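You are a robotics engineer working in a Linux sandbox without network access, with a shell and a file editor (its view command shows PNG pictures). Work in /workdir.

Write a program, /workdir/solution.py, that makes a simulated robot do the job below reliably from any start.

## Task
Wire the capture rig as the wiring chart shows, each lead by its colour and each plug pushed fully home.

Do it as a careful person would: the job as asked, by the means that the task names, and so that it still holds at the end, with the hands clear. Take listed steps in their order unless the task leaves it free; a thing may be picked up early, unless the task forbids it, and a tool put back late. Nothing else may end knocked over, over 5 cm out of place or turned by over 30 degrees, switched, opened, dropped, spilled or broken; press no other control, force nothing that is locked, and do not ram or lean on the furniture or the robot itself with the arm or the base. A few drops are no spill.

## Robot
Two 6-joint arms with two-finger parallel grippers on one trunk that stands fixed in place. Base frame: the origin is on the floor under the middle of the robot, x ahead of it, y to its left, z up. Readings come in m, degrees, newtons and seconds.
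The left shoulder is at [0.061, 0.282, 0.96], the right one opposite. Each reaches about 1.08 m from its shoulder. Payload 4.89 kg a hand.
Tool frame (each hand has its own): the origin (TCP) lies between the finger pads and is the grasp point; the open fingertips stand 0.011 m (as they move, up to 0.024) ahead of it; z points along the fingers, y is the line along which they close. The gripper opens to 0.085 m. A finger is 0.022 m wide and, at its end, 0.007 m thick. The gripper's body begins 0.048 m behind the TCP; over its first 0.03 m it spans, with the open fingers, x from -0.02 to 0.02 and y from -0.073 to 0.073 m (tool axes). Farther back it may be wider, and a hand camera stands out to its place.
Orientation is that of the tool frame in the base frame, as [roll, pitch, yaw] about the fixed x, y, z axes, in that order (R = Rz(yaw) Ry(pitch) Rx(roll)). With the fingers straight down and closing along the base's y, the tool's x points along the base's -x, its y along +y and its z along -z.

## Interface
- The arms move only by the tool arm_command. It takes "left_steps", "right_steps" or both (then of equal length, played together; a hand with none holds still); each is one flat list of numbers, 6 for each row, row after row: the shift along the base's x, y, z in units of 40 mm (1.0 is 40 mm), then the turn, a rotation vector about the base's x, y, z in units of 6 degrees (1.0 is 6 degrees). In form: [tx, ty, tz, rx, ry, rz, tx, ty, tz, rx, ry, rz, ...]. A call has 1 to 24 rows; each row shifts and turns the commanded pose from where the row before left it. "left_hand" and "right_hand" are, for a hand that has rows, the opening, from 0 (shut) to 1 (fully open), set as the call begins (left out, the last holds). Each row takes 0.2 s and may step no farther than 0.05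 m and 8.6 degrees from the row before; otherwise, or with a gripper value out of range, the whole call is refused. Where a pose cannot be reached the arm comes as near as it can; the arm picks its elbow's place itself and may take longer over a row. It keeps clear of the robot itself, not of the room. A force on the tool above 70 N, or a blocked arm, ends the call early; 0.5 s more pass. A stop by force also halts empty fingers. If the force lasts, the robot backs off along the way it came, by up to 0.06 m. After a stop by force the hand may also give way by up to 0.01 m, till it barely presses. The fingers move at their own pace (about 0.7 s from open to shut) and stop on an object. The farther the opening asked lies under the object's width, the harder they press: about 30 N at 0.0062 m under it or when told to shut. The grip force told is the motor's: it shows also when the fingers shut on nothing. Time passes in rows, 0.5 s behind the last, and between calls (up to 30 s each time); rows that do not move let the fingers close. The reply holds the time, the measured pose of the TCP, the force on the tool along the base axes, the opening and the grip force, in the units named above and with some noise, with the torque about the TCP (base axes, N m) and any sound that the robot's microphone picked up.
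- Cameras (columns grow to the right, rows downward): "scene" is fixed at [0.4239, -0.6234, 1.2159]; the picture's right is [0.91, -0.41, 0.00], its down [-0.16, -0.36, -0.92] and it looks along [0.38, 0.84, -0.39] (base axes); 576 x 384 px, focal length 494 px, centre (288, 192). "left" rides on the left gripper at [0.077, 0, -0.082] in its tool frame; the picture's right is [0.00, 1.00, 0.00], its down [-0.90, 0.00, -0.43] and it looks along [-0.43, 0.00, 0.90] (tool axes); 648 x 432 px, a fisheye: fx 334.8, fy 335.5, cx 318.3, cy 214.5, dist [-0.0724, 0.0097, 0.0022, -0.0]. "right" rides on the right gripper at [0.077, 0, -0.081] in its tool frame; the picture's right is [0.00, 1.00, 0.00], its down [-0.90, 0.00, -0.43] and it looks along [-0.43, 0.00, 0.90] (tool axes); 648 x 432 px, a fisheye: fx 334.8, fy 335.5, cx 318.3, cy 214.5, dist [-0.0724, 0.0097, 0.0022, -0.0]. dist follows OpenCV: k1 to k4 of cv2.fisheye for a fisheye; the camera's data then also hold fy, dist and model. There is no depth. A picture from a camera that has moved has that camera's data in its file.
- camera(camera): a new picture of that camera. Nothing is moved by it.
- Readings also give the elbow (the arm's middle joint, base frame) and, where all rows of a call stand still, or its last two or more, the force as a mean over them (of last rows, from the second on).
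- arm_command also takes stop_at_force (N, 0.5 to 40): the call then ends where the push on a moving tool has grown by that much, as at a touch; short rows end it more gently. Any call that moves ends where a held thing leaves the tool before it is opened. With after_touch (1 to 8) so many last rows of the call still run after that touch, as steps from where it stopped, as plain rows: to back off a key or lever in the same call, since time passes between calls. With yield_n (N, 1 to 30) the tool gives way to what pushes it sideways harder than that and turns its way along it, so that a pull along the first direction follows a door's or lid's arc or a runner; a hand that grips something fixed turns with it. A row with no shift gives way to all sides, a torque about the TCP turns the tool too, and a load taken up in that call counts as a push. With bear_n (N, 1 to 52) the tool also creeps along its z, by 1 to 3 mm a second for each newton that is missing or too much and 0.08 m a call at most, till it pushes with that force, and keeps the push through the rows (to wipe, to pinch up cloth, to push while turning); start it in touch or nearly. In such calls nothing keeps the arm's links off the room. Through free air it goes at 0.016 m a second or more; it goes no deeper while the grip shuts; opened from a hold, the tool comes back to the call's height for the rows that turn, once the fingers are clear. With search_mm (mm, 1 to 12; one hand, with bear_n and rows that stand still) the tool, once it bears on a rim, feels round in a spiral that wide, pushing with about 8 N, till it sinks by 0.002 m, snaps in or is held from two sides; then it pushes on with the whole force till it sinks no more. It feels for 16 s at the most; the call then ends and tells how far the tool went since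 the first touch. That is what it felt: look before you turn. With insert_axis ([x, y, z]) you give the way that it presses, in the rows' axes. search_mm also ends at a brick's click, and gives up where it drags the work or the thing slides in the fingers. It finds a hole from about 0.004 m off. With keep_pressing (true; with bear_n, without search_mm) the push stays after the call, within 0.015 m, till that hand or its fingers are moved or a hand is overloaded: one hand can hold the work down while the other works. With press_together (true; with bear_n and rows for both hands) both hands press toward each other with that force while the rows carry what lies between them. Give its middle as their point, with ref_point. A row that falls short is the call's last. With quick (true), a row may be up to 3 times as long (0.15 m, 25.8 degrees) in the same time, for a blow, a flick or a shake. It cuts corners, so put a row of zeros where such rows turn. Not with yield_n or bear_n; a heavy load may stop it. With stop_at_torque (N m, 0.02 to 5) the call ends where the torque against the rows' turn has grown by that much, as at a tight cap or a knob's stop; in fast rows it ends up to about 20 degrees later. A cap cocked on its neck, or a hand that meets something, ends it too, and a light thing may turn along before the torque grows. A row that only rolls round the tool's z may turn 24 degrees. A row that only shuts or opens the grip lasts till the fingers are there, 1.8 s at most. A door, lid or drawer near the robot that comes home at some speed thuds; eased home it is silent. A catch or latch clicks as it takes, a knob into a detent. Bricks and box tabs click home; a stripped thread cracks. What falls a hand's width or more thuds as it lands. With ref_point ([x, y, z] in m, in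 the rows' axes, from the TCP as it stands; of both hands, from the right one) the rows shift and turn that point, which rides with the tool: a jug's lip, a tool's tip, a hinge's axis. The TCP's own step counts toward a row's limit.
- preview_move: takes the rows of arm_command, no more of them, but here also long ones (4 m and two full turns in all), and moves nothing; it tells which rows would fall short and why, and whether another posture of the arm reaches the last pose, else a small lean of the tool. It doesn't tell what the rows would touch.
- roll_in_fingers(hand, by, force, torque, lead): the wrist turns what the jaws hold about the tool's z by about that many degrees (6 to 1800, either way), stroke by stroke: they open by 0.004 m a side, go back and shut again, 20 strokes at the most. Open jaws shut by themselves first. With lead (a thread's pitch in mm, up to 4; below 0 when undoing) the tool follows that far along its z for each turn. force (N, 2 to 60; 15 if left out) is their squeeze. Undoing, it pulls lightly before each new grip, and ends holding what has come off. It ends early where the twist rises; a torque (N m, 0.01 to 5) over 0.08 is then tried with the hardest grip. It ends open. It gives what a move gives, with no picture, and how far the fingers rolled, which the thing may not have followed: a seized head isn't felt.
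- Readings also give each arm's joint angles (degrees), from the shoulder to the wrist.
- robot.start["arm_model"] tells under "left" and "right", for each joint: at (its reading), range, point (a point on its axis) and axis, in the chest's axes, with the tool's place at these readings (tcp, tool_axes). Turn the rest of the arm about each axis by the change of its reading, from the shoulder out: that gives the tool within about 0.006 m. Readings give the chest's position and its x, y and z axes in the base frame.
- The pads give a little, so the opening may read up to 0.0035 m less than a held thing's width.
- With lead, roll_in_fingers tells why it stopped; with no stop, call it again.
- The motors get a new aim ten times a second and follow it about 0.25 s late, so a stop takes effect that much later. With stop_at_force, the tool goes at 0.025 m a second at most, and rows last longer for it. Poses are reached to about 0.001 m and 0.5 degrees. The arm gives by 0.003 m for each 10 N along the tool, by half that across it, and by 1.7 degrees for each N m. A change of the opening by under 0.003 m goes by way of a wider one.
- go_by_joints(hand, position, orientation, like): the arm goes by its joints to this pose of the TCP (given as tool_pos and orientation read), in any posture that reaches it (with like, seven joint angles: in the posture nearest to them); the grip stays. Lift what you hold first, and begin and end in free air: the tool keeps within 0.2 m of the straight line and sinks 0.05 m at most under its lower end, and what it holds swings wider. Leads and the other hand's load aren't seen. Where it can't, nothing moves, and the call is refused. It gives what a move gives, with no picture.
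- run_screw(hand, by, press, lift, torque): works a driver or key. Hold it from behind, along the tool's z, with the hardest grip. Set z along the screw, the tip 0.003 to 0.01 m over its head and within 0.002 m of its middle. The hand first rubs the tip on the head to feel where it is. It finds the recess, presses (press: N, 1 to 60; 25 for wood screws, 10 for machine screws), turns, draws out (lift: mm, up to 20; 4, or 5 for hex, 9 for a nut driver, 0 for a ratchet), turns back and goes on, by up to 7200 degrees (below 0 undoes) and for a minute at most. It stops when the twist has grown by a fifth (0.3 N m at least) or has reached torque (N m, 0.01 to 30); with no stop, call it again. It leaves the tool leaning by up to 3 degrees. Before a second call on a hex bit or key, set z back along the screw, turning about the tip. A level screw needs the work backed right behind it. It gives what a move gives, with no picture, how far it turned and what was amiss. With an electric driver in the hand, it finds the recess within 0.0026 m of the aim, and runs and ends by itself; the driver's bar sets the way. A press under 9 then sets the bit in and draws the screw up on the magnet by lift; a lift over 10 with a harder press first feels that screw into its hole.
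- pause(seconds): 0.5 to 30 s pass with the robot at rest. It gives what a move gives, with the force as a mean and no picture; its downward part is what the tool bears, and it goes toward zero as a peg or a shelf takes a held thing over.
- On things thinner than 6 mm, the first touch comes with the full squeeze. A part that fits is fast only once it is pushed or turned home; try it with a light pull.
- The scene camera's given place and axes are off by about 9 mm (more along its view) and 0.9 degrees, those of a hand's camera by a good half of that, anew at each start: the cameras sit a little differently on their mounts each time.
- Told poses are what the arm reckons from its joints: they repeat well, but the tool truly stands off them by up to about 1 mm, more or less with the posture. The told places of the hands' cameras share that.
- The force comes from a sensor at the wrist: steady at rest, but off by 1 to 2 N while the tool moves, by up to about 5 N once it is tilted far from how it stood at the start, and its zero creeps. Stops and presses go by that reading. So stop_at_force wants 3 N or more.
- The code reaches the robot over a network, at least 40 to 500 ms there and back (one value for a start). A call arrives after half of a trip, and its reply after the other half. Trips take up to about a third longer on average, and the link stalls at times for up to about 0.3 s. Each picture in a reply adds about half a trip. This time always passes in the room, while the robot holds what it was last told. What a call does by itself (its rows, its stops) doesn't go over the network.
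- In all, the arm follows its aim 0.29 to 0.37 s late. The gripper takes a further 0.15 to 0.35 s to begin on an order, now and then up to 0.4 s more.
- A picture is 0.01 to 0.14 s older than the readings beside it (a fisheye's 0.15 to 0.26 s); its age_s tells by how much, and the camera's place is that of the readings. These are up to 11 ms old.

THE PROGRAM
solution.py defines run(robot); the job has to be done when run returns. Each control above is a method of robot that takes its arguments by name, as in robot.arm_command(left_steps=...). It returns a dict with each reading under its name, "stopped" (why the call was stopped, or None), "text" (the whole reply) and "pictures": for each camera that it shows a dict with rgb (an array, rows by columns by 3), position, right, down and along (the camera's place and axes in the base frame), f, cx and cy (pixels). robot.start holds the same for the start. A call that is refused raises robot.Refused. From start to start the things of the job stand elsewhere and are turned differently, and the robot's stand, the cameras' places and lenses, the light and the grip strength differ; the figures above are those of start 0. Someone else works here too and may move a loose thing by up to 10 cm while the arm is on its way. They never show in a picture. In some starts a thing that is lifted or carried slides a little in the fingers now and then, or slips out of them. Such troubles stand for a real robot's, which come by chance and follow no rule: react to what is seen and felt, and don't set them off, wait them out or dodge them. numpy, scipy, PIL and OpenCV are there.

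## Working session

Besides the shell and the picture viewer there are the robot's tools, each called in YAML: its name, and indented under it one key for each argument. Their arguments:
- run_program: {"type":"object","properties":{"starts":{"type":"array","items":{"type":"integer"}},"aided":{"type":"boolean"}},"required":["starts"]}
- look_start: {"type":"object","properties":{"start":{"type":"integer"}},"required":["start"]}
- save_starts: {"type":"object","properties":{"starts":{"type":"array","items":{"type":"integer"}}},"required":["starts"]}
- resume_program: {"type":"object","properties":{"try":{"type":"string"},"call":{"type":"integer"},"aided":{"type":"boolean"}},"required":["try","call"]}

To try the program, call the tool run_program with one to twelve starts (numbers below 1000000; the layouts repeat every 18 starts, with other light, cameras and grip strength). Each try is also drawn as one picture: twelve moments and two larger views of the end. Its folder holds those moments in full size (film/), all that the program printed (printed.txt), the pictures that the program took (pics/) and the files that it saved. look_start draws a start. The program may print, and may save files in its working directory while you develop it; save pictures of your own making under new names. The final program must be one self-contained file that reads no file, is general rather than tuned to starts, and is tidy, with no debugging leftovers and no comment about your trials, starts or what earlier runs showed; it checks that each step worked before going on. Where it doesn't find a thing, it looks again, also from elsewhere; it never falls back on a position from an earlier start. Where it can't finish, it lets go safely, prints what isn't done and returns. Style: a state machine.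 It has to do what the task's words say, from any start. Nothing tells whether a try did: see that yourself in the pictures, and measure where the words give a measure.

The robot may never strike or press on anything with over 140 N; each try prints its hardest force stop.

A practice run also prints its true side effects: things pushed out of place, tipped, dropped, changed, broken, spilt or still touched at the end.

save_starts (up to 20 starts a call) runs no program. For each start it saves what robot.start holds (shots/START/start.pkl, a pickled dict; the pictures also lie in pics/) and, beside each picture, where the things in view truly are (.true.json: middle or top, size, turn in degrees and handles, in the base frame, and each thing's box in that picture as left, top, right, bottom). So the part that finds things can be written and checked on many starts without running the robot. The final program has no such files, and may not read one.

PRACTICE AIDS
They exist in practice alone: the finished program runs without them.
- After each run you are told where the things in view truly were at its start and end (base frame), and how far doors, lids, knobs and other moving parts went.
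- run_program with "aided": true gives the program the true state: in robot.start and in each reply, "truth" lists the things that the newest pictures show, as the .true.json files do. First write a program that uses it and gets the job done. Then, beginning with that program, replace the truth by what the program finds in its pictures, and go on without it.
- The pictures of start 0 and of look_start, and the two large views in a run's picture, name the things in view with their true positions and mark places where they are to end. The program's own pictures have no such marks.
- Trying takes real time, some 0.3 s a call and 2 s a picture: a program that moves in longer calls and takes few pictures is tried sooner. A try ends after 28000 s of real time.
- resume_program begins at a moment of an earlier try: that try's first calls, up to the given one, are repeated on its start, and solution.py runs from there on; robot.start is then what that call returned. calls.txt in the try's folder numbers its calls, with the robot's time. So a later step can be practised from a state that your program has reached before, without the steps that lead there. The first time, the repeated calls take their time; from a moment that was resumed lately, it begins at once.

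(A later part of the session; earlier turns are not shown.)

```bash
cd /workdir/dev; cat p3_leads.py; cat p4_plugs.py
```

```text
# ---------------------------------------------------------------------------------------------
# Leads. From here on, places are given in the rig's frame.
# ---------------------------------------------------------------------------------------------

# The wiring chart: each lead's sockets, the outer one first.
CHART = {"green": ("CAM 2 DATA", "hub CAM 2"), "blue": ("CAM 1 DATA", "hub CAM 1"),
         "yellow": ("STROBE SYNC", "hub LIGHT"), "red": ("BATTERY OUT", "hub POWER")}
HUES = {"red": (-25, 11), "yellow": (41, 75), "green": (95, 170), "blue": (195, 255)}
CHROMA = {"red": (1, -0.5, -0.5), "yellow": (0.5, 0.5, -1), "green": (-1, 1, 0), "blue": (-1, 0, 1)}
TABLE, TABLE_FRONT, TABLE_LEFT, BENCH_RIGHT = -SOCKET_HEIGHT, -0.247, 0.455, -0.585
CABLE_RADIUS, CABLE_LENGTH = 2.25 * MM, 0.46


def lead_masks(view):
    """For each lead, the pixels of its colour."""
    if "masks" not in view.cache:
        hue, saturation, value = np.moveaxis(cv2.cvtColor(view.balanced(), cv2.COLOR_RGB2HSV), -1, 0)
        chroma = saturation * value
        strength = chroma / (value + 0.15)
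        view.cache["masks"] = {}
        for colour, (low, high) in HUES.items():
            vivid = strength + chroma > 0.68 if colour == "yellow" else (strength > 0.21) & (chroma > 0.08)
            view.cache["masks"][colour] = vivid & ((hue - low) % 360 < high - low)
    return view.cache["masks"]


def case_mask(view, colour):
    """The pixels of the case that has a lead's colour."""
    mask = np.zeros(view.rgb.shape[:2], np.uint8)
    for case, middle, half, depth, top in CASES:
        if case == colour:
            corners = np.mgrid[-0.002:depth + 0.002:2j, middle - half - 0.002:middle + half + 0.002:2j,
                               RAIL_TOP - 0.003:top + 0.002:2j].reshape(3, -1).T
            cv2.fillConvexPoly(mask, cv2.convexHull(np.round(view.project(corners)).astype(np.int32)), 1)
    return mask > 0


def hidden_mask(view, colour):
    """Where a lead may be hidden: behind the fingers or other leads, or against its own case."""
    hidden = case_mask(view, colour) | (view.balanced().max(2) < 0.3)
    for other, mask in lead_masks(view).items():
        if other != colour:
            hidden |= mask
    return cv2.dilate(hidden.astype(np.uint8), np.ones((5, 5), np.uint8)) > 0


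def centre_line(view, colour):
    """Pixels along the middle of a lead, the half width there, and a map of the distance from them."""
    mask = (lead_masks(view)[colour] & ~case_mask(view, colour)).astype(np.uint8)
    fine = cv2.resize(cv2.GaussianBlur(mask * np.uint8(255), (0, 0), 0.7), None, fx=2, fy=2) > 110
    depth = cv2.distanceTransform(fine.astype(np.uint8), cv2.DIST_L2, cv2.DIST_MASK_PRECISE)
    smooth = cv2.GaussianBlur(depth, (0, 0), 1.2)
    ridge = (depth > 1.5) & (smooth >= cv2.dilate(smooth, np.ones((3, 3), np.uint8)) - 0.4)
    ridge &= cv2.Laplacian(smooth, cv2.CV_32F) < -0.25
    rows, columns = np.nonzero(ridge)
    _, keep = np.unique(rows // 5 * 1000 + columns // 5, return_inverse=True)
    count = np.bincount(keep)
    uv = np.c_[np.bincount(keep, columns), np.bincount(keep, rows)] / np.maximum(count, 1)[:, None]
    distance = cv2.distanceTransform((~ridge).astype(np.uint8), cv2.DIST_L2, cv2.DIST_MASK_PRECISE)
    uv = uv[count > 2]
    if not len(uv):
        return uv, np.zeros(0), np.full(mask.shape, 99, np.float32)
    distance = cv2.resize(distance, mask.shape[::-1], interpolation=cv2.INTER_AREA) / 2
    return (uv - 0.5) / 2, sample(depth, uv) / 2, distance


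def on_table(points, margin=0.0):
    return (points[..., 0] > TABLE_FRONT + margin) & (points[..., 1] < TABLE_LEFT - margin)


def lead_points(views, colour):
    """Points along a lead, found where three views agree, each with the lead's radius there."""
    lines = [centre_line(view, colour) for view in views]
    costs = [np.where(hidden_mask(view, colour), np.minimum(line[2], 1.8), np.minimum(line[2], 5.0)).astype(np.float32)
             for view, line in zip(views, lines)]
    heights = TABLE + CABLE_RADIUS + np.arange(-60, 86) * 1.5 * MM
    found = [np.zeros((0, 4))]
    for view, (uv, half_width, _) in zip(views, lines):
        if not len(uv):
            continue
        points = view.at_height(uv[:, None], heights)
        each = np.array([sample(cost, other.project(points), 1.8) for other, cost in zip(views, costs)
                         if other is not view])
        misfit = each.sum(0) + 0.5 * np.minimum(np.abs(heights - TABLE - CABLE_RADIUS) / 0.012, 1 + abs(heights))
        misfit[(each.min(0) > 1.0) | (on_table(points, 0.008) & (heights < TABLE - 0.001))] = 99
        misfit[(points[..., 0] < -0.45) | ((points[..., 0] > 0.004) & (heights < RAIL_TOP))] = 99
        best = points[np.arange(len(uv)), misfit.argmin(1)]
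        radius = half_width / view.focal[0] * np.linalg.norm(best - view.place, axis=1)
        found.append(np.c_[best, radius][misfit.min(1) < 3.1])
    found = np.vstack(found)
    found = found[(found[:, 0] < 0.09) & (found[:, 1] > BENCH_RIGHT) & (found[:, 1] < TABLE_LEFT + 0.15)]
    if len(found):
        tree = cKDTree(found[:, :3])
        found = found[tree.query_ball_point(found[:, :3], 0.006, return_length=True) >= 6]
    return found


def trace(points, start, direction):
    """Follows a lead's points from start, as straight as it can. Returns places about 8 mm apart."""
    path, left = [np.asarray(start, float)], np.asarray(points)
    length = 0.0
    while len(left) and length < CABLE_LENGTH + 0.03:
        left = left[np.linalg.norm(left - path[-1], axis=1) > 0.005]
        distance = np.linalg.norm(left - path[-1], axis=1)
        bend = np.arccos(np.clip(unit(left - path[-1]) @ direction, -1, 1))
        cost = np.abs(distance - 0.008) / 0.012 + (bend / 0.7) ** 2
        if not len(left) or cost.min() > 5:
            break
        step = left[np.linalg.norm(left - left[cost.argmin()], axis=1) < 0.0035].mean(0) - path[-1]
        left = left[np.linalg.norm(left - path[-1] - step / 2, axis=1) > 0.004]
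        direction = unit(0.5 * direction + unit(step))
        path += [path[-1] + step * (k + 1) / count for count in [int(np.linalg.norm(step) / 0.012) + 1]
                 for k in range(count)]
        length += np.linalg.norm(step)


# ---------------------------------------------------------------------------------------------
# Plugs. A plug's pose is [x, y, z, yaw, rise, roll] of the middle of its body's front.
# ---------------------------------------------------------------------------------------------

@dataclass(frozen=True)
class Shape:
    """A plug: a rounded box with a cone behind it and a metal tip before it. lying: its axis over a table."""
    width: float
    height: float
    length: float
    rounding: float
    tip: float
    lying: float
    cone: float = 0.0123
    cone_wide: float = 0.00525
    cone_narrow: float = 0.00315

    @property
    def rear(self):
        return self.length + self.cone

    def distance(self, points):
        """Signed distance from the coloured surface, for points in the plug's own axes."""
        x = points[..., 0]
        over = np.abs(points + [self.length / 2, 0, 0]) - np.array([self.length, self.width, self.height]) / 2
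        over = over + self.rounding
        box = np.linalg.norm(np.maximum(over, 0), axis=-1) + np.minimum(over.max(-1), 0) - self.rounding
        radius = np.hypot(points[..., 1], points[..., 2])
        side = radius - np.interp(-x, [self.length, self.rear], [self.cone_wide, self.cone_narrow])
        cone = np.maximum(side, np.maximum(x + self.length, -self.rear - x))
        return np.minimum(np.minimum(box, cone), np.maximum(radius - CABLE_RADIUS, x + self.length))


DATA_PLUG = Shape(0.0152, 0.0150, 0.0275, 0.0025, 0.013, 0.007)
SHAPES = {"green": DATA_PLUG, "blue": DATA_PLUG, "yellow": Shape(0.0127, 0.0129, 0.0283, 0.0037, 0.014, 0.006),
          "red": Shape(0.0127, 0.0129, 0.0283, 0.0037, 0.010, 0.006)}


def along_plug(pose, x):
    return pose[:3] + np.multiply.outer(x, frame_axes(*pose[3:])[:, 0])


def outline(view, colour, middle):
    """Rays along a lead's edge near middle, where it stands against something plain."""
    mask = lead_masks(view)[colour]
    if ("chroma", colour) not in view.cache:
        soft = cv2.GaussianBlur(mask.astype(np.float32), (0, 0), 1.3)
        chroma = view.balanced() @ np.float32(CHROMA[colour]) / (view.balanced().max(2) + 0.1)
        view.cache["chroma", colour] = (chroma, np.dstack(np.gradient(soft)[::-1]))
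    chroma, slope = view.cache["chroma", colour]
    uv = np.argwhere(mask & ~ndimage.binary_erosion(mask))[:, ::-1].astype(float)
    uv = uv[view.shows(uv, 6) & (np.linalg.norm(np.cross(view.rays(uv), middle - view.place), axis=-1) < 0.034)]
    if not len(uv):
        return np.zeros((0, 3))
    outward, offsets = -unit(sample(slope, uv)), np.arange(-3.5, 3.6, 0.25)
    line = uv[:, None] + outward[:, None] * offsets[:, None]
    profile, beyond = sample(chroma, line), sample(view.balanced(), line[:, -1])
    inside, outside = profile[:, :14].max(1), profile[:, -4:].mean(1)
    share = np.clip((profile - outside[:, None]) / np.maximum(inside - outside, 1e-3)[:, None], 0, 1)
    share[np.arange(len(offsets)) < profile[:, :14].argmax(1)[:, None]] = 1
    edge = offsets[0] + 0.25 * (share.sum(1) - 0.5)
    plain = (beyond.max(1) > 0.33) & (np.ptp(beyond, axis=1) < 0.4 * beyond.max(1)) & (outside < 0.4 * inside)
    return view.rays(uv + outward * edge[:, None])[plain]


def outline_misfit(shape, pose, place, rays):
    """By how much rays miss a plug's surface, and where along the plug they pass it."""
    axes = frame_axes(*pose[3:])
    origin, rays = (place - pose[:3]) @ axes, rays @ axes
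    nearest = rays @ ([-shape.rear / 2, 0, 0] - origin)
    for span in (0.028, 0.004, 0.0006):
        lengths = nearest[:, None] + np.linspace(-span, span, 15)
        distance = shape.distance(origin + rays[:, None] * lengths[..., None])
        nearest = lengths[np.arange(len(rays)), distance.argmin(1)]
    return distance.min(1), origin[0] + rays[:, 0] * nearest


def fit_plug(views, colour, guess, leeway, to_pose=lambda x: x):
    """The values near guess that fit a plug's outline best, and the share of its edge that they fit."""
    shape, x = SHAPES[colour], np.array(guess, float)
    edges = [(view, outline(view, colour, along_plug(to_pose(x), -shape.rear / 2))) for view in views]
    for gate in (0.004, 0.002):
        used = []
        for view, rays in edges:
            miss, where = outline_misfit(shape, to_pose(x), view.place, rays)
            near = (np.abs(miss) < gate) & (where > -shape.rear - 0.004)
            pixel = np.linalg.norm(to_pose(x)[:3] - view.place) / view.focal[0]
            used.append((view.place, rays[near][::near.sum() // 90 + 1], pixel))

        def misfits(step):
            pose = to_pose(guess + step * leeway)
            return np.concatenate([outline_misfit(shape, pose, place, rays)[0] / pixel / 0.6
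                                   for place, rays, pixel in used] + [step])

        fit = least_squares(misfits, (x - guess) / leeway + 0.01, loss="soft_l1", max_nfev=12, xtol=1e-3,
                            jac=lambda step: approx_fprime(step, misfits, 0.01))
        x = guess + fit.x * leeway
    errors = np.abs(fit.fun[:-len(x)])
    return x, float((errors < 1.5).sum() / max(len(errors), 30 * len(views)))


def plug_probes(shape):
    """Places in and around a plug (its own axes) with the weight that its colour counts there."""
    half = shape.width / 2
    body = [[x, y, 0] for x in (-0.003, -0.010, -0.018, -0.025) for y in (-0.6 * half, 0, 0.6 * half)]
    tail = [[-x, 0, 0] for x in (0.032, 0.037, 0.042, 0.047)]
    around = [[0.008, y, 0] for y in (-0.5 * half, 0, 0.5 * half)]
    around += [[x, side * y, 0] for side in (-1, 1) for x, y in ((-0.006, half + 0.005), (-0.022, half + 0.005),
                                                                 (-0.038, 0.008), (-0.044, 0.007))]
    return np.array(body + tail + around), np.r_[[1 / 20] * 12, [1 / 10] * 4, [-1 / 8] * 3, [-1 / 16] * 8]


def find_plugs(views, colour, points):
    """Poses of the lead's plugs that the views show, the clearest first."""
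    probes, weights = plug_probes(SHAPES[colour])
    seen = [cv2.GaussianBlur(np.where(case_mask(view, colour), 0.5, lead_masks(view)[colour]).astype(np.float32),
                             (0, 0), 0.8) for view in views]
    turns = [(yaw, rise, 0.0) for yaw in range(-180, 180, 10) for rise in (-22, 0, 22)]
    offsets = np.array([(probes + [0.014, 0, 0]) @ frame_axes(*angles).T for angles in turns])
    middles = points[points[:, 3] > 0.0045, :3]
    middles = middles[np.unique(np.round(middles / 0.003), axis=0, return_index=True)[1]][:150]
    if not len(middles):
        return []
    scores = np.sort([sample(image, view.project(middles[:, None, None] + offsets)) @ weights
                      for view, image in zip(views, seen)], axis=0)
    scores = scores[-2:].mean(0) * 0.8 + scores[0] * 0.2
    plugs = []
    while len(plugs) < 2 and scores.max() > 0.55:
        row, column = np.unravel_index(scores.argmax(), scores.shape)
        guess = np.r_[middles[row] + 0.014 * frame_axes(*turns[column])[:, 0], turns[column]]
        pose, share = fit_plug(views, colour, guess, np.array([0.003, 0.003, 0.003, 8, 10, 4]))
        scores[np.linalg.norm(middles - middles[row], axis=1) < 0.006] = 0
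        if share > 0.5:
            plugs.append(pose)
            scores[SHAPES[colour].distance((middles - pose[:3]) @ frame_axes(*pose[3:])) < 0.003] = 0
    return plugs
```

```bash
cd /workdir/dev; cat p5_arm.py; cat p6_grasps.py
```

```text
# ---------------------------------------------------------------------------------------------
# The arms. A pose is [x, y, z, yaw, tilt, roll]: fingers down, leaning by tilt toward yaw and by
# roll to the left of it, with the camera trailing behind.
# ---------------------------------------------------------------------------------------------

FULL_OPENING = 0.085
FLIP = np.diag([-1.0, 1.0, -1.0])
CAMERA_IN_TOOL = np.array([0.077, 0.0, -0.082])
GAZE_IN_TOOL = unit(np.array([-0.43, 0.0, 0.90]))
TOOL_LENGTH, WRIST_LINK, WRIST_OFFSET, LINKS_REACH = 0.242, 0.100, 0.127, 0.800
STILL = np.zeros(6)


def tool_axes(pose):
    return frame_axes(*pose[3:]) @ FLIP


def shifted(pose, shift):
    return pose + np.r_[shift, 0.0, 0.0, 0.0]


def gaze_pose(target, yaw, tilt, distance):
    """The pose that puts target in the middle of the hand's picture."""
    pose = np.r_[target, yaw, tilt, 0.0]
    return shifted(pose, -tool_axes(pose) @ (GAZE_IN_TOOL * distance + CAMERA_IN_TOOL))


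class Arm:
    """One arm with its gripper and camera. Once it is calibrated, it works in the rig's frame."""

    def __init__(self, robot, name, readings):
        self.robot, self.name, self.readings = robot, name, readings
        self.side = 1.0 if name == "left" else -1.0
        joints = readings["arm_model"][name]["point"]
        self.shoulder = np.array(readings["chest position"]) + joints[0]
        self.mount, self.frame, self.yaw, self.heard = np.zeros(6), NO_SHIFT, 0.0, ""

    def reading(self, key):
        return self.readings[f"{self.name}_{key}"]

    @property
    def pose(self):
        axes = Rotation.from_euler("xyz", self.reading("orientation"), degrees=True).as_matrix()
        yaw, tilt, roll = frame_angles(self.frame.axes.T @ axes @ FLIP)
        return np.r_[self.frame.to_local(self.reading("tool_pos")), self.yaw + wrap(yaw - self.yaw), tilt, roll]

    @property
    def gap(self):
        return float(self.reading("finger_gap"))

    @property
    def force(self):
        return np.array(self.readings.get(f"{self.name}_mean force", self.reading("ft_force"))) @ self.frame.axes

    def within_turn(self, yaw):
        """The same heading as a yaw that the wrist reaches, or None."""
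        yaw = wrap(yaw + 20 * self.side) - 20 * self.side
        return yaw if abs(yaw + 20 * self.side) < 162 else None

    def reaches(self, pose):
        along = tool_axes(pose)[:, 2]
        wrist = pose[:3] - TOOL_LENGTH * along - self.frame.to_local(self.shoulder)
        outward = unit(wrist * [1, 1, 0])
        link = WRIST_LINK * unit(outward - (outward @ along) * along)
        level = np.sqrt(max(wrist[0] ** 2 + wrist[1] ** 2 - WRIST_OFFSET ** 2, 0.0)) - link @ outward
        return np.hypot(level, wrist[2] - link[2]) < LINKS_REACH

    def leaning(self, place, yaw, tilt=0.0):
        """A pose at place that leans outward no more than it takes to reach it."""
        away = np.radians(yaw_of(place - self.frame.to_local(self.shoulder)) - yaw)
        for lean in range(0, 41, 2):
            pose = np.r_[place, yaw, tilt + lean * np.cos(away), lean * np.sin(away)]
            if self.reaches(pose):
                break
        return pose

    def note(self, reply):
        for hand in HANDS:
            self.readings.pop(f"{hand}_mean force", None)
        self.readings.update(reply)
        self.heard += str(reply.get("heard") or "")
        return reply

    def play(self, rows, gap=None, **options):
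        """Runs up to 24 rows. Returns why they were stopped, or None."""
        if gap is not None:
            options[f"{self.name}_hand"] = float(np.clip(gap / FULL_OPENING, 0, 1))
        options[f"{self.name}_steps"] = [float(value) for row in rows for value in row]
        return self.note(self.robot.arm_command(**options))["stopped"]

    def go(self, *poses, step=0.035, turn_step=7.5, rest=0, **options):
        """Moves through poses. Returns why it was stopped, or None."""
        path = [self.pose]
        for pose in poses:
            start, change = path[-1], pose - path[-1]
            count = int(max(np.linalg.norm(change[:3]) / step, np.linalg.norm(change[3:]) / turn_step)) + 1
            path += [start + change * (k + 1) / count for k in range(count)]
        path += [path[-1]] * rest
        for first in range(0, len(path) - 1, 24):
            part, rows = path[first:first + 25], []
            for before, after in zip(part, part[1:]):
                twist = Rotation.from_matrix(tool_axes(after) @ tool_axes(before).T).as_rotvec(degrees=True)
                rows.append(np.r_[self.frame.axes @ (after[:3] - before[:3]) / 0.04, self.frame.axes @ twist / 6])
            self.yaw = (part[0][3] + part[-1][3]) / 2
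            stopped = self.play(np.round(rows, 7), **options)
            self.yaw = self.pose[3]
            if stopped:
                return stopped
        return None

    def settle(self, pose, tolerance=0.4 * MM):
        """Works off what is left between the pose reached and the pose wanted."""
        for _ in range(4):
            if np.linalg.norm(self.pose[:3] - pose[:3]) < tolerance:
                break
            self.go(pose, step=0.004, rest=1)

    def set_gap(self, gap):
        self.play([STILL] * 4, gap)

    def feel(self):
        """The mean force on the tool at rest."""
        self.note(self.robot.pause(seconds=0.5))
        return self.force

    def look(self):
        return View(self.robot.camera(camera=self.name)["pictures"][self.name], self.mount, self.frame)

    def park(self):
        self.go(np.r_[self.frame.to_local([0.55, 0.44 * self.side, 1.02]), 0.0, 0.0, 0.0])


# ---------------------------------------------------------------------------------------------
# Where the fingers fit
# ---------------------------------------------------------------------------------------------

FINGERTIP = 0.0238
CABLE_GAP, PLUG_SLACK, RELEASE_GAP = 0.016, 0.013, 0.028
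GRIP_BEHIND, GRIP_DEPTH, GRIP_TILT = 0.017, 0.0195, 10.0
# The gripper by height over its tips: half size along the jaws, across them, share of the gap in that.
GRIPPER_HEIGHTS = np.array([0, 12, 36, 44, 50, 57, 75, 100, 110]) * MM
GRIPPER_ALONG = np.array([11, 11, 12, 20, 20, 20, 20, 22, 45]) * MM
GRIPPER_ACROSS = np.array([7, 10, 15, 20, 26, 32, 49, 60, 60]) * MM
GRIPPER_SPREAD = np.array([1, 1, 1, 1, 1, 1, 0.5, 0.25, 0.25])
CAMERA_HEIGHT, CAMERA_REACH = 0.070, 0.115


def fixed_obstacles():
    """Points on the rig and along the table's front edge, each with a radius."""
    boxes = [(0.0, middle - half, RAIL_TOP, depth, middle + half, top) for _, middle, half, depth, top in CASES]
    boxes += [(0.003, -RAIL_HALF_LENGTH, TABLE, 0.06, RAIL_HALF_LENGTH, RAIL_TOP),
              (0.020, -0.300, 0.030, 0.06, -0.200, 0.120),
              (TABLE_FRONT, BENCH_RIGHT, TABLE - 0.03, TABLE_FRONT + 0.008, TABLE_LEFT, TABLE - 0.009)]
    grids = [np.meshgrid(*[np.linspace(low, high, int((high - low) / 0.008) + 2)
                           for low, high in zip(box[:3], box[3:])]) for box in boxes]
    points = np.vstack([np.reshape(grid, (3, -1)).T for grid in grids])
    return np.c_[points, np.full(len(points), 0.002)]


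FIXED_OBSTACLES = fixed_obstacles()


def room_for(pose, gap, obstacles):
    """The least distance between the gripper and obstacles (points with radii)."""
    obstacles = obstacles[np.linalg.norm(obstacles[:, :2] - pose[:2], axis=1) < 0.16]
    x, y, z = ((obstacles[:, :3] - pose[:3]) @ tool_axes(pose)).T
    height = FINGERTIP - z + obstacles[:, 3]
    along = np.where((x > 0) & (height > CAMERA_HEIGHT), CAMERA_REACH, np.interp(height, GRIPPER_HEIGHTS, GRIPPER_ALONG))
    across = np.interp(height, GRIPPER_HEIGHTS, GRIPPER_ACROSS + GRIPPER_SPREAD * gap / 2)
    beside = np.maximum(np.abs(x) - along, np.abs(y) - across) - obstacles[:, 3]
    return float(np.maximum(beside, -height).min(initial=0.05))


@dataclass
class Scan:
    """Three views of a stretch of the table, and each lead's points (with radii) in them."""
    arm: Arm
    middle: float
    views: list
    leads: dict = field(default_factory=dict)

    def obstacles(self, colour, held):
        """All that is in the way, leaving out the points of one lead that held picks."""
        own = self.leads[colour]
        return np.vstack([FIXED_OBSTACLES, own[~held(own[:, :3])]]
                         + [points for other, points in self.leads.items() if other != colour])


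def seated_pose(socket):
    return np.array([0.0, SOCKETS[socket][0], 0.0, 0.0, 0.0, 0.0])


def at_socket(plug, socket):
    return np.linalg.norm((plug - seated_pose(socket))[:3] * [0.4, 1, 1]) < 0.008


def laid_to_rest(colour, plug):
    """A plug's pose put right by what is known of the table, if it is seen to lie on it."""
    shape, plug = SHAPES[colour], plug.copy()
    rise = plug[4] if abs(plug[4]) > 4 else 0.0
    resting = TABLE + shape.lying + max(np.sin(np.radians(rise)) * shape.length, 0.0)
    if abs(plug[2] - resting) < 0.0035:
        plug[2], plug[4] = resting, rise
    return plug


def plug_grip(arm, plug):
    """The pose in which an arm takes a plug by its body, or None."""
    yaw, tilt = arm.within_turn(plug[3]), np.clip(GRIP_TILT + plug[4], -5, 20)
    if yaw is None or not -3 < tilt - plug[4] < 21:
        return None
    pose = np.r_[along_plug(plug, -GRIP_BEHIND), yaw, tilt, 0.0]
    pose = shifted(pose, -GRIP_DEPTH * tool_axes(pose)[:, 2])
    if on_table(pose, -0.025):
        tips = FINGERTIP * np.cos(np.radians(tilt)) + 0.011 * np.sin(np.radians(abs(tilt)))
        pose[2] = max(pose[2], TABLE + tips + 0.001)
    return pose if arm.reaches(pose) else None


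def plug_room(scan, colour, plug):
    """How much room the gripper has at a plug; far below zero if it can't take it at all."""
    pose, shape = plug_grip(scan.arm, plug), SHAPES[colour]
    if pose is None or plug[2] < TABLE:
        return -1.0

    def held(points):
        local = (points - plug[:3]) @ frame_axes(*plug[3:])
        return (shape.distance(local) < 0.004) & (local[:, 0] > -shape.rear - 0.02)

    return room_for(pose, shape.width + PLUG_SLACK, scan.obstacles(colour, held))


def arc_lengths(path):
    return np.r_[0.0, np.cumsum(np.linalg.norm(np.diff(path, axis=0), axis=1))]


def cable_path(points, colour, loose_plugs, socket):
    """The cable as a row of places from a loose end on, and the length from that end to each."""
    def from_plug(plug):
        return trace(points, along_plug(plug, -SHAPES[colour].rear), -frame_axes(*plug[3:])[:, 0])

    paths = [(path, arc_lengths(path)) for path in map(from_plug, loose_plugs)]
    paths = sorted(paths, key=lambda path: -path[1][-1])
    if paths and paths[0][1][-1] > (0.12 if socket else CABLE_LENGTH / 2 + 0.03):
        return paths[0]
    if socket:
        path = from_plug(seated_pose(socket))
        return path[::-1], CABLE_LENGTH - arc_lengths(path)[::-1]
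    paths = []
    for seed in points[::len(points) // 6 + 1]:
        near = points[np.linalg.norm(points - seed, axis=1) < 0.012]
        tangent = np.linalg.svd(near - near.mean(0))[2][0]
        paths.append(np.vstack([trace(points, seed, tangent)[:0:-1], trace(points, seed, -tangent)]))
    path = max(paths, key=lambda path: arc_lengths(path)[-1] * (arc_lengths(path)[-1] < CABLE_LENGTH + 0.12))
    return path, arc_lengths(path) + (CABLE_LENGTH - arc_lengths(path)[-1]) / 2


@dataclass
class Hold:
    """A grip on a cable: the places in the jaws, where its loose plugs lie, how it hangs and is laid."""
    pose: np.ndarray
    stretch: np.ndarray
    ends: np.ndarray
    hanging: float
    lay_yaw: float


def cable_hold(scan, colour, path, lengths, socket, crosswise, avoid):
    """The best grip for lifting a lead: its middle, or near the loose plug if the other is in. Or None."""
    best, best_score = None, -np.inf
    for index in range(1, len(path) - 1):
        place, length, tangent = path[index], lengths[index], unit(path[index - 1] - path[index + 1])
        amiss = abs(length - (0.09 if crosswise else 0.035)) / 0.06 if socket else abs(length - CABLE_LENGTH / 2) / 0.02
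        if abs(tangent[2]) > 0.75 or length < 0.012 or (socket and length > CABLE_LENGTH / 2):
            continue
        lowest = TABLE + FINGERTIP - 0.002 if on_table(place, -0.024) else -np.inf
        if place[2] < lowest - FINGERTIP + 0.002:
            continue
        stretch = path[max(index - 3, 0):index + 4]
        dense = cKDTree(np.linspace(stretch[:-1], stretch[1:], 4).reshape(-1, 3))
        obstacles = scan.obstacles(colour, lambda points: dense.query(points)[0] < 0.0045)
        ends = path[0] if socket else (path[0] + path[-1]) / 2
        for flip in (0, 180) if crosswise or not socket else (0,):
            yaw = scan.arm.within_turn(yaw_of(tangent) + flip)
            if yaw is None:
                continue
            pose = np.r_[place[:2], max(place[2] + 0.014, lowest), yaw, 0.0, 0.0]
            lay_yaw = -90.0 * np.copysign(1, np.cross(heading(yaw), path.mean(0) - place)[2])
            lay_yaw = 0.0 if socket and not crosswise else lay_yaw
            room = room_for(pose, CABLE_GAP, obstacles)
            score = min(room, 0.005) / 0.002 - amiss - abs(lay_yaw - yaw) / 400 - abs(yaw) / 600
            score -= 3 * sum(np.linalg.norm(place[:2] - tried[:2]) < 0.015 for tried in avoid)
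            if room > -0.002 and score > best_score and scan.arm.reaches(pose):
                hanging = length if socket else max(length, CABLE_LENGTH - length)
                best, best_score = Hold(pose, stretch, ends, min(hanging, 0.30), lay_yaw), score
    return best
```

```bash
cd /workdir/dev; cat expbase.py; cat exp3.py; cat lib.py; cat t10.py; cat tags.py
```

```text
import pickle
LOG=open('log.txt','w')
def log(*a): print(*a,file=LOG,flush=True)
np.set_printoptions(precision=4,suppress=True,linewidth=200)
REC=[]; TRUTH=[None]
def look(arm,tag):
    rep=arm.robot.camera(camera=arm.name); v=View(rep['pictures'][arm.name],arm.mount,arm.frame); TRUTH[0]=rep.get('truth')
    REC.append(dict(tag=tag,hand=arm.name,mount=arm.mount.copy(),truth=TRUTH[0],pose=arm.pose,gap=arm.gap,frame=(arm.frame.origin,arm.frame.yaw)))
    pickle.dump(REC,open('rec.pkl','wb')); return v
def survey(arm):
    s=arm.side
    arm.go(gaze_pose([0.85,0.08*s,0.79],0,30,0.33),rest=2)
    vs=[look(arm,'survey')]; rig,sc=find_rig(vs[0]); sp=[spot_sockets(vs[0],rig,0.02)]
    arm.mount,rig,e=calibrate(vs,sp,rig,arm.mount)
    for y,yaw,tilt in ((0.05,-35,25),(0.05,0,5),(0.08,25,25),(0.19,0,30)):
        arm.go(gaze_pose(rig.to_base([-0.01,y*s,0]),yaw*s,tilt,0.22),rest=2)
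        vs.append(look(arm,'survey')); sp.append(spot_sockets(vs[-1],rig,0.02)); arm.mount,rig,e=calibrate(vs,sp,rig,arm.mount)
    sp=[spot_sockets(v,rig,0.003) for v in vs]; arm.mount,arm.frame,e=calibrate(vs,sp,rig,arm.mount)
    log(arm.name,arm.frame.origin,arm.frame.yaw,arm.mount,e); arm.park()
def tint(v,col):
    r,g,b=np.moveaxis(v.balanced(),-1,0); h=np.maximum(np.maximum(r,g),b)+0.05
    return {'red':r-np.maximum(g,b)-np.abs(g-b),'blue':b-np.maximum(r,g),'green':g-np.maximum(r,b),'yellow':np.minimum(r,g)-b}[col]/h
def true_plugs(arm,v,col):
    out=[]
    for t in TRUTH[0]:
        if t['name']==col+' plug':
            c=arm.frame.to_local(t['centre'])
            if c[0]>-0.02 and c[2]>-0.006: continue
            a=heading(t['yaw']+90); m=tint(v,col); k=np.array([0.018,0.021,0.024])[:,None]
            if sample(m,v.project(c+a*k)).mean()>sample(m,v.project(c-a*k)).mean(): a=-a
            out.append((c,round(yaw_of(a)),t['tilt'],t['foot_top_z']))
    return out
def scan(arm,y,tag):
    for x,dy,tilt in ((-0.21,0.12,-4),(-0.29,0.0,10),(-0.14,-0.12,-14)):
        arm.go(arm.leaning(np.array([x,y+dy*arm.side,0.18]),0,tilt),rest=2,gap=0.03); v=look(arm,tag)
    return v
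FRONT={'red':0.015,'blue':0.0135,'green':0.0135,'yellow':0.013}
TIP={'red':0.025,'blue':0.0265,'green':0.0265,'yellow':0.027}
def apex(arm,v,col):
    ps=true_plugs(arm,v,col); m=tint(v,col)>0.3
    vv,uu=np.nonzero(m); P=v.at_height(np.c_[uu,vv].astype(float),-0.048)
    P=P[(P[:,0]<-0.008)&(P[:,0]>-0.4)&(np.abs(P[:,1])<0.58)]
    c=(ps[0][0]+ps[1][0])/2; P=P[np.linalg.norm(P-c,axis=1)<0.26]; d=np.linalg.norm(P-c,axis=1); A=P[d>d.max()-0.006].mean(0)
    log('apex',col,A,d.max()); return A,yaw_of(c-A)
def hang_lay(arm,col,y,lane):
    v=scan(arm,y,'scan '+col); A,u=apex(arm,v,col)
    yaw=wrap(u+90*arm.side)
    p=np.r_[A[:2],0.13,yaw,0,0]; arm.go(shifted(p,-tool_axes(p)@CAMERA_IN_TOOL*[1,1,0]),rest=2,gap=0.022); v=look(arm,'overapex '+col)
    m=tint(v,col)>0.3; vv,uu=np.nonzero(m); P=v.at_height(np.c_[uu,vv].astype(float),-0.048); d=P-A; k=(np.abs(d@heading(u+90))<0.006)&(np.abs(d@heading(u))<0.025); 
    if k.any(): A=P[k].mean(0)
    arm.go(np.r_[A[:2],0.03,yaw,0,0],rest=2); look(arm,'apex '+col)
    arm.go(np.r_[A[:2],-0.015,yaw,0,0],step=0.015)
    arm.go(np.r_[A[:2],-0.029,yaw,0,0],step=0.002,stop_at_force=4); log('down',arm.pose); arm.go(shifted(arm.pose,UP*0.0012),gap=0,rest=5); log('gap',arm.gap,arm.force); look(arm,'apexgrip '+col)
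    A=arm.pose[:3]; c=A+heading(u)*0.2
    up=[arm.leaning(np.r_[np.clip(c[0]+(A[0]-c[0])*np.cos(t),-1,-0.09),c[1]+(A[1]-c[1])*np.cos(t),-0.026+0.24*np.sin(t)],yaw) for t in np.radians([20,40,60])]
    top=up[-1][:3].copy(); top[2]=0.255
    arm.go(*up,arm.leaning(top,yaw),step=0.02,rest=2); look(arm,'hang '+col)
    yaw=90*arm.side
    arm.go(arm.leaning(np.array([-0.09,lane,0.255]),yaw),step=0.015,turn_step=5,rest=4); look(arm,'hang2 '+col); log('hang',arm.pose,[(arm.frame.to_local(t['centre']),t['tilt']) for t in TRUTH[0] if t['name']==col+' plug'])
    arc=[arm.leaning(np.array([-0.055-0.245*np.sin(t)*(1-0.05*np.sin(2*t)),lane,-0.02+0.245*np.cos(t)*(1-0.05*np.sin(2*t))]),yaw) for t in np.radians([5,20,35,50,65,78,90])]
    arm.go(*arc,step=0.012)
    arm.set_gap(0.025); arm.go(shifted(arm.pose,UP*0.12),step=0.025)
    arm.go(arm.leaning(np.array([-0.2,lane,0.2]),0,-4),rest=2); v=look(arm,'laid '+col); log('laid',col,true_plugs(arm,v,col))
def plug_in(arm,col,y,which,name,off=0,pull=False):
    v=scan(arm,y,'scan '+col); ps=sorted(true_plugs(arm,v,col),key=lambda p:p[0][1]); log('plugs',col,ps)
    if not ps: return
    c,yaw=ps[which][:2]; a=heading(yaw); R=tool_axes([0,0,0,yaw,10,0]); g=np.r_[c+a*(FRONT[col]-0.017)-R[:,2]*0.0198,yaw,10,0]; g[2]=max(g[2],-0.0235)
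    p=np.r_[c+UP*0.11,yaw,-10,0]; arm.go(shifted(p,-tool_axes(p)@CAMERA_IN_TOOL*[1,1,0]),rest=2,gap=0.03); look(arm,'above '+col)
    arm.go(shifted(g,UP*0.045),rest=2); look(arm,'pre '+col)
    s=arm.go(g,step=0.005,stop_at_force=5,rest=2); log('down',s,(arm.pose-g)[:3]*1e3); look(arm,'near '+col)
    arm.set_gap(0); p=arm.pose; tip=(c+a*TIP[col]-p[:3])@tool_axes(p); tip[1]=0
    log('grip',col,'gap',arm.gap,arm.force,tip); look(arm,'grip '+col)
    R=tool_axes([0,0,0,0,10,0]); S=NO_SHIFT.socket(name); at=lambda d,o=0: np.r_[S+[d,o*0.7,o*0.7]-R@tip,0,10,0]
    arm.go(np.r_[min(p[0],-0.08),p[1],0.055,p[3:]],shifted(at(-0.045),UP*0.04),at(-0.03),step=0.015,turn_step=5,rest=2); look(arm,'held '+col+' '+name)
    t=[arm.frame.to_local(t['centre']) for t in TRUTH[0] if t['name']==col+' plug']; log('truth in hand',t,arm.pose[:3]+tool_axes(arm.pose)@tip-[TIP[col],0,0])
    arm.go(at(-0.004,off),step=0.007); arm.settle(at(-0.004,off)); f0=arm.feel(); log('pre',name,(arm.pose-at(-0.004,off))[:3]*1e3,f0); arm.heard=''
    L=TIP[col]-FRONT[col]; t0=arm.readings['clock']
    if off:
        s=arm.go(at(0.003,off),step=0.002,stop_at_force=4); log('touch',s,(arm.pose-at(0))[:3]*1e3)
        s=arm.play([STILL]*3,bear_n=20,search_mm=4,insert_axis=[float(x) for x in arm.frame.axes[:,0]]); log(arm.readings['text'][:900])
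    else:
        s=arm.go(at(L+0.008),step=0.002,stop_at_force=20); log(arm.readings['text'][:700])
    log('in',s,(arm.pose-at(0))[:3]*1e3,arm.feel()-f0,arm.heard,'t',arm.readings['clock']-t0); look(arm,'in '+col+' '+name)
    log([(arm.frame.to_local(t['centre']),t['yaw'],t['tilt']) for t in TRUTH[0] if t['name']==col+' plug'])
    if pull:
        x0=arm.pose[0]
        for k in range(14):
            arm.heard=''; arm.play([np.r_[-0.001/0.04,0,0,0,0,0],STILL,STILL,STILL]); log('  pull',k,round((arm.pose[0]-x0)*1e3,1),np.round(arm.force-f0,1),arm.heard)
        s=arm.go(shifted(arm.pose,[0.02,0,0]),step=0.002,stop_at_force=20); log('again',s,(arm.pose-at(0))[:3]*1e3,arm.feel()-f0,arm.heard)
    f=arm.force-f0; arm.play([np.r_[np.clip(f*[0.00012,0.00015,0.0003],-0.004,0.004)/0.04,0,0,0],STILL,STILL]); log('relax',arm.force-f0)
    arm.set_gap(0.028); arm.go(shifted(arm.pose,[-0.01,0,0.09]),step=0.015)
def run(robot):
    rd=dict(robot.start); arms={h:Arm(robot,h,rd) for h in HANDS}; L,R=arms['left'],arms['right']
    R.park()
    for h in HANDS: survey(arms[h])
    hang_lay(R,'blue',-0.15,-0.47); hang_lay(R,'yellow',-0.15,-0.29); R.park()
    hang_lay(L,'green',0.17,-0.085); hang_lay(L,'red',0.2,0.29); L.park()
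    hang_lay(R,'blue',-0.4,0.085)
    plug_in(R,'green',-0.1,0,'CAM 2 DATA',pull=True); plug_in(R,'green',-0.1,0,'hub CAM 2',off=0.003)
    plug_in(R,'yellow',-0.25,-1,'hub LIGHT',off=0.003,pull=True); plug_in(R,'yellow',-0.25,0,'STROBE SYNC'); R.park()
    plug_in(L,'blue',0.1,-1,'CAM 1 DATA'); plug_in(L,'blue',0.1,0,'hub CAM 1',off=-0.003)
    plug_in(L,'red',0.25,0,'hub POWER',off=-0.003,pull=True); plug_in(L,'red',0.25,0,'BATTERY OUT'); scan(L,0.13,'end'); L.park()
import glob,json,os,pickle,time,sys
_d=os.path.dirname(os.path.abspath(__file__))
for _f in sorted(glob.glob(_d+'/p[0-9]_*.py')): exec(compile(open(_f).read(),_f,'exec'))
np.set_printoptions(precision=4,suppress=True,linewidth=200)
from tags import recs
def load(path,mount=None,frame=None):
    d=json.load(open(path[:-4]+'.json')); d['rgb']=cv2.imread(path)[...,::-1].copy(); return View(d,np.zeros(6) if mount is None else mount,frame or NO_SHIFT)
def rview(r):
    f=r.get('frame') or r.get('rig'); r['F']=Rig(*f) if f else NO_SHIFT
    return load(r['file'],r['mount'],r['F'])
import sys; sys.path.insert(0,'dev')
from lib import *
from t7 import CEN
from draw import *
ims=[]
for run in ('007_start2','008_start3','005_start0','005_start3','005_start9'):
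    R=recs('runs/'+run)
    for i,r in enumerate(R):
        if r['tag'].startswith('held') and 0.011<r['gap']<0.016:
            col=r['tag'].split()[1]; v=rview(r)
            pose=r['pose'] if 'pose' in r else np.r_[r['F'].to_local(r['tool'][0]),frame_angles(r['F'].axes.T@r['tool'][1]@FLIP)]
            A=frame_axes(*pose[3:])
            def to_pose(x): return np.r_[pose[:3]+A@[x[0],x[3],-x[1]],frame_angles(A@frame_axes(x[4],x[2],0))]
            t=min([t for t in r['truth'] if t['name']==col+' plug'],key=lambda t:np.linalg.norm(r['F'].to_local(t['centre'])-pose[:3]))
            cen=r['F'].to_local(t['centre']); f=(cen+[CEN[col],0,0]-pose[:3])@A; tr=np.array([f[0],-f[2],-10,0,0]); o=[]
            for d in ([0,0,0,0,0],[0.003,0,0,0,0],[0,0.003,0,0,0],[0,0,8,0,0]):
                x,sh=fit_plug([v],col,tr+d,np.array([0.002,0.002,5,0.0005,1]),to_pose); P=to_pose(x); e=(along_plug(P,SHAPES[col].tip)-cen-[CEN[col]+SHAPES[col].tip,0,0])*1e3
                o.append(f'{e.round(1)} {P[4]:.0f} {sh:.2f}')
                if not np.any(d) and len(ims)<18: ims.append(overlay(v,col,P,75,2))
            print(run[-6:],col[0],r['tag'].split()[2],t['tilt'],' | '.join(o))
sheet(ims,6)
import pickle,glob,sys,numpy as np,json
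def recs(run):
    R=pickle.load(open(run+'/rec.pkl','rb')); fs=[f for f in sorted(glob.glob(run+'/pics/*.png'),key=lambda f:int(f.split('/')[-1].split('_')[0])) if not f.split('/')[-1].startswith('000') and 'scene' not in f]
    for r,f in zip(R,fs): r['file']=f
    return R[:len(fs)]
if __name__=='__main__':
    print(' '.join(r['file'] for r in recs(sys.argv[1]) if any(r['tag'].startswith(t) for t in sys.argv[2:])))
```

View /workdir/start0/pics/000_scene.png

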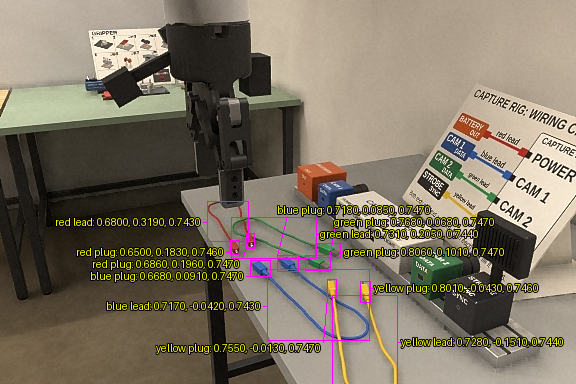

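```bash
cd /workdir; ls runs/ runs/008_start3; cat runs/008_start3/log.txt | cut -c1-420 | head -70; tail -5 runs/008_start3/calls.txt | cut -c1-200; cat dev/t6.py dev/t9.py dev/draw.py dev/mont.py; nproc
```

```text
runs/:
002_start0
003_start0
004_start1
004_start10
004_start12
004_start13
004_start15
004_start16
004_start2
004_start3
005_start0
005_start3
005_start9
006_start0
006_start9
007_start2
008_start3

runs/008_start3:
calls.txt
film
film.png
log.txt
pics
printed.txt
rec.pkl
solution.py
left [ 0.8126 -0.0354  0.7911] -0.015330909638087926 [ 0.006  -0.003  -0.0023 -0.0035  0.0104 -0.0022] 0.12013164429221096
right [ 0.8126 -0.0351  0.7907] -0.17164149037485907 [ 0.0034 -0.0075 -0.0045  0.0022 -0.003   0.003 ] 0.21295335876207816
apex blue [-0.138 -0.394 -0.048] 0.22754274825807866
down [-0.1366 -0.397  -0.0254  4.2716 -0.      0.1   ]
gap 0.0036 [-0.0498 -0.0501  0.03  ]
hang [ -0.0905  -0.4699   0.2549 -89.9284   0.1     -0.4   ] [(array([-0.1013, -0.4192, -0.0007]), 8), (array([-0.0911, -0.4902,  0.0163]), 4)]
laid blue [(array([-0.0763, -0.4232, -0.0437]), -3, 90, [0.74, 0.754]), (array([-0.0901, -0.5142, -0.0437]), 1, 90, [0.74, 0.754])]
apex yellow [-0.067  -0.3639 -0.048 ] 0.22899423692774815
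down [-0.0669 -0.3653 -0.0254  1.5716  0.1     0.    ]
gap 0.0036 [0.0695 0.1702 0.05  ]
hang [ -0.0901  -0.2908   0.2551 -89.9284   0.2     -0.2   ] [(array([-0.0867, -0.3002,  0.0063]), 12), (array([-0.0996, -0.3332,  0.0133]), 7)]
laid yellow [(array([-0.085 , -0.1952, -0.0447]), 15, 90, [0.74, 0.752]), (array([-0.0866, -0.3382, -0.0447]), -2, 90, [0.74, 0.752])]
apex green [-0.0961  0.2504 -0.048 ] 0.19638895073590326
down [-0.0948  0.2461 -0.0225 11.8153  0.2     0.4   ]
gap 0.0 [-0.5701  0.3098  0.3   ]
hang [-0.0899 -0.0848  0.2547 89.6153 -2.6    -3.3   ] [(array([-0.0806,  0.0554, -0.0441]), 90), (array([-0.0326,  0.0694, -0.0441]), 90)]
laid green [(array([-0.0806,  0.0554, -0.0441]), -88, 90, [0.74, 0.754]), (array([-0.0326,  0.0694, -0.0441]), -89, 90, [0.74, 0.754])]
apex red [-0.2233  0.2724 -0.048 ] 0.22427924713734146
down [-0.2234  0.2738 -0.027  16.4153  0.1     0.3   ]
gap 0.0036 [-0.1301  0.47   -0.68  ]
hang [-0.0898  0.2901  0.2553 90.0153 -0.2    -0.3   ] [(array([-0.0626,  0.2584,  0.0049]), 5), (array([-0.0697,  0.3364,  0.0229]), 6)]
laid red [(array([-0.1186,  0.2564, -0.0441]), 23, 90, [0.74, 0.755]), (array([-0.0927,  0.3404, -0.0451]), 8, 90, [0.74, 0.752])]
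apex blue [-0.3014 -0.465  -0.048 ] 0.2215603810474302
down [ -0.302   -0.4652  -0.0296 -90.9284  -0.      -0.1   ]
gap 0.0036 [-0.1302  0.0796  0.17  ]
hang [ -0.0901   0.085    0.2552 -90.5284  -0.2      0.    ] [(array([-0.0949,  0.1118,  0.0053]), 5), (array([-0.0957,  0.0318,  0.0153]), 7)]
laid blue [(array([-0.101 ,  0.1318, -0.0437]), -15, 90, [0.74, 0.754]), (array([-0.0917,  0.0358, -0.0437]), -2, 90, [0.74, 0.754])]
plugs green [(array([-0.0598,  0.0559, -0.0437]), -80, 90, [0.74, 0.754]), (array([-0.0328,  0.069 , -0.0437]), 91, 90, [0.74, 0.754])]
down stopped in row 10 (right hand): the force on the tool changed by as much as was asked; the commanded pose now lies on the row's line, as far along as the tool got [ 0.7862 -0.6341 10.6442]
grip green gap 0.0149 [ 0.1094  0.2103 -0.17  ] [-0.027   0.      0.0362]
truth in hand [array([-0.0561, -0.1651, -0.0007]), array([-0.0227,  0.047 , -0.0427])] [-0.0565 -0.1653 -0.0006]
pre CAM 2 DATA [ 0.0928 -0.0365 -0.5392] [-0.261   0.3392 -0.36  ]
clock: 319.5
left_tool_pos: [0.5493, 0.4404, 1.02]
left_orientation: [-180.0, -0.2, 179.9]
left_ft_force: [-0.3, 0.6, -0.5]
left_ft_torque: [-0.11, -0.05, -0.01]
left_finger_gap: 0.0244
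left_grasp_force: 0.1
left_joint angles: [-18.3, -0.1, 0.0, 108.3, 108.1, 90.0, -18.3]
left_elbow: [0.062, 0.413, 1.3849]
right_tool_pos: [0.7931, -0.2002, 0.8213]
right_orientation: [-179.8, 9.2, -180.0]
right_ft_force: [-1.9, -0.4, -0.4]
right_ft_torque: [-0.06, -0.05, 0.03]
right_finger_gap: 0.0149
right_grasp_force: 30.9
right_joint angles: [7.0, 43.8, 0.0, 80.7, 133.7, 91.4, 7.0]
right_elbow: [0.351, -0.377, 1.2671]
right joints allow a turn about the tool's z of: [160.0, -180.0]
chest position: [-0.0001
in stopped in row 13 (right hand): the force on the tool changed by as much as was asked; the commanded pose now lies on the row's line, as far along as the tool got [13.8933 -0.1832 -0.3392] [-4.0249 -1.7221  0.43  ] snap t 4.899999999999977
[(array([-0.0121, -0.164 , -0.0007]), -90.0, 90), (array([-0.0227,  0.048 , -0.0427]), -86.0, 87)]
  pull 0 0.0 [-0.5 -0.4 -2.5] 
  pull 1 -0.2 [ 3.9 -0.7 -3.6] 
  pull 2 -0.2 [ 4.1 -0.7 -3.6] 
  pull 3 -0.3 [ 8.4 -0.7 -4.4] 
  pull 4 -1.6 [ 8.3 -0.2 -3.8] 
  pull 5 -2.5 [ 8.5  0.2 -3.8] 
  pull 6 -3.6 [ 8.8  0.1 -2.1] 
  pull 7 -6.2 [ 4.4 -0.1 -2.3] 
  pull 8 -6.3 [ 4.1 -0.4 -1.1] 
  pull 9 -7.9 [ 3.2 -1.2 -0.9] 
  pull 10 -9.9 [ 1.7 -0.9 -0.4] pop
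  pull 11 -11.3 [ 0.6 -0.8  0.2] 
  pull 12 -12.2 [ 0.9 -0.2  0.1] 
  pull 13 -12.7 [ 0.7 -0.1 -0.2] 
again stopped in row 11 (right hand): the force on the tool changed by as much as was asked; the commanded pose now lies on the row's line, as far along as the tool got [14.093  -0.0826 -0.4392] [-3.7239 -2.0512 -0.06  ] snap
relax [-4.1535 -2.1825 -0.42  ]
plugs green [(array([-0.0227,  0.048 , -0.0427]), 4, 87, [0.739, 0.756])]
424 752.1 s arm_command
425 752.3 s camera
426 754.9 s arm_command
427 755.1 s camera
428 758.8 s arm_command
import sys; sys.path.insert(0,'dev')
from lib import *
COL={'red':(0,0,220),'blue':(220,80,0),'green':(0,150,0),'yellow':(0,170,210)}
def canvas(): 
    im=np.full((420,900,3),255,np.uint8); cv2.line(im,P([0,.32]),P([0,-.32]),(0,0,0)); cv2.line(im,P([TABLE_FRONT,.455]),P([TABLE_FRONT,-.6]),(150,150,150)); cv2.line(im,Q([0,.5,TABLE]),Q([0,-.6,TABLE]),(150,150,150)); return im
P=lambda p:(int(400-p[1]*820),int(25-p[0]*820)); Q=lambda p:(int(400-p[1]*820),int(350-p[2]*820))
def scans(run):
    R=[r for r in recs(run) if r['tag'].startswith(('scan','end'))]
    return [R[i:i+3] for i in range(0,len(R)-2,3)]
if __name__=='__main__':
    ims=[]
    for k in map(int,sys.argv[2:]):
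        rs=scans(sys.argv[1])[k]; vs=[rview(r) for r in rs]; im=canvas(); t=time.time()
        for c in CHART:
            p,rad=lead_points(vs,c)
            for q,r in zip(p,rad): cv2.circle(im,P(q),2 if r>0.0048 else 0,COL[c],-1); cv2.circle(im,Q(q),0,COL[c],-1)
        print(k,time.time()-t); ims.append(np.hstack([im]+[cv2.resize(v.rgb[...,::-1],(420*3//2,420)) for v in vs[:1]]))
    cv2.imwrite('v/a.png',np.vstack(ims))
import sys; sys.path.insert(0,'dev')
from lib import *
from t6 import scans
from t7 import CEN
for run in sys.argv[1:]:
  for k,rs in enumerate(scans(run)):
    vs=[rview(r) for r in rs]; yc=np.mean([v.place[1] for v in vs]); out=[]; t=time.time()
    for c in CHART:
        p,rad=lead_points(vs,c); ps=find_plugs(vs,c,p,rad)
        T={tuple(t['centre']):t for r in rs for t in r['truth'] if t['name']==c+' plug'}
        T=[t for t in rs[2]['truth'] if t['name']==c+' plug']; used=set()
        for tt in T:
            cen=rs[0]['F'].to_local(tt['centre']); d=[np.linalg.norm(along_plug(x,-CEN[c])-cen) for x in ps]
            if d and min(d)<0.008:
                j=int(np.argmin(d)); used.add(j); x=ps[j]; out.append(f"{c[0]}:{min(d)*1e3:.1f}/{wrap(2*(x[3]-tt['yaw']-90))/2:.0f}/{abs(x[4])-abs(tt['tilt']-90):.0f}")
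            elif abs(cen[1]-yc)<0.25: out.append(f"{c[0]}:MISS{cen[0]:.2f},{cen[1]-yc:.2f}")
        out+=[f'{c[0]}:EXTRA{x.round(3)}' for j,x in enumerate(ps) if j not in used]
    print(k,f'{time.time()-t:.1f}s',' '.join(out))
from lib import *
def overlay(v,col,pose,half=55,z=5,shape=None):
    sh=shape or SHAPES[col]; c=v.project(along_plug(pose,-0.02)); x0,y0=(c-half).astype(int)
    M=np.float32([[z,0,-x0*z],[0,z,-y0*z]]); im=cv2.warpAffine(v.rgb[...,::-1].copy(),M,(2*half*z,2*half*z),flags=cv2.INTER_CUBIC)
    g=np.mgrid[0:2*half*z:2,0:2*half*z:2].transpose(1,2,0)[...,::-1]/z+[x0,y0]
    m,w=outline_misfit(sh,pose,v.place,v.rays(g.reshape(-1,2))); m=((m<0)&(w>-0.046)).reshape(g.shape[:2]); e=m&~ndimage.binary_erosion(m)
    for r,q in np.argwhere(e): im[2*r,2*q]=(255,0,255)
    rays=outline(v,col,along_plug(pose,-0.02))
    for p in v.project(v.place+rays): cv2.circle(im,tuple(np.round((p-[x0,y0])*z).astype(int)),1,(255,255,255),-1)
    return im
def sheet(ims,cols,out='v/a.png'):
    while len(ims)%cols: ims.append(ims[0]*0)
    cv2.imwrite(out,np.vstack([np.hstack(ims[i:i+cols]) for i in range(0,len(ims),cols)]))
import sys,cv2,numpy as np,os
def mont(paths,out,cols=3,scale=1.0,crop=None):
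    ims=[]
    for p in paths:
        im=cv2.imread(p)
        if crop: im=im[crop[1]:crop[3],crop[0]:crop[2]]
        im=cv2.resize(im,None,fx=scale,fy=scale,interpolation=cv2.INTER_CUBIC if scale>1 else cv2.INTER_AREA)
        cv2.putText(im,os.path.basename(p)[:-4],(5,18),0,0.55,(0,0,255),2); ims.append(im)
    h=max(i.shape[0] for i in ims); w=max(i.shape[1] for i in ims)
    ims=[cv2.copyMakeBorder(i,0,h-i.shape[0],0,w-i.shape[1],0) for i in ims]
    while len(ims)%cols: ims.append(np.zeros_like(ims[0]))
    cv2.imwrite(out,np.vstack([np.hstack(ims[i:i+cols]) for i in range(0,len(ims),cols)]))
if __name__=='__main__':
    a=sys.argv[1:]; crop=None
    if a[0].startswith('c='): crop=[int(x) for x in a[0][2:].split(',')]; a=a[1:]
    mont(a[3:],a[0],int(a[1]),float(a[2]),crop)
2
```

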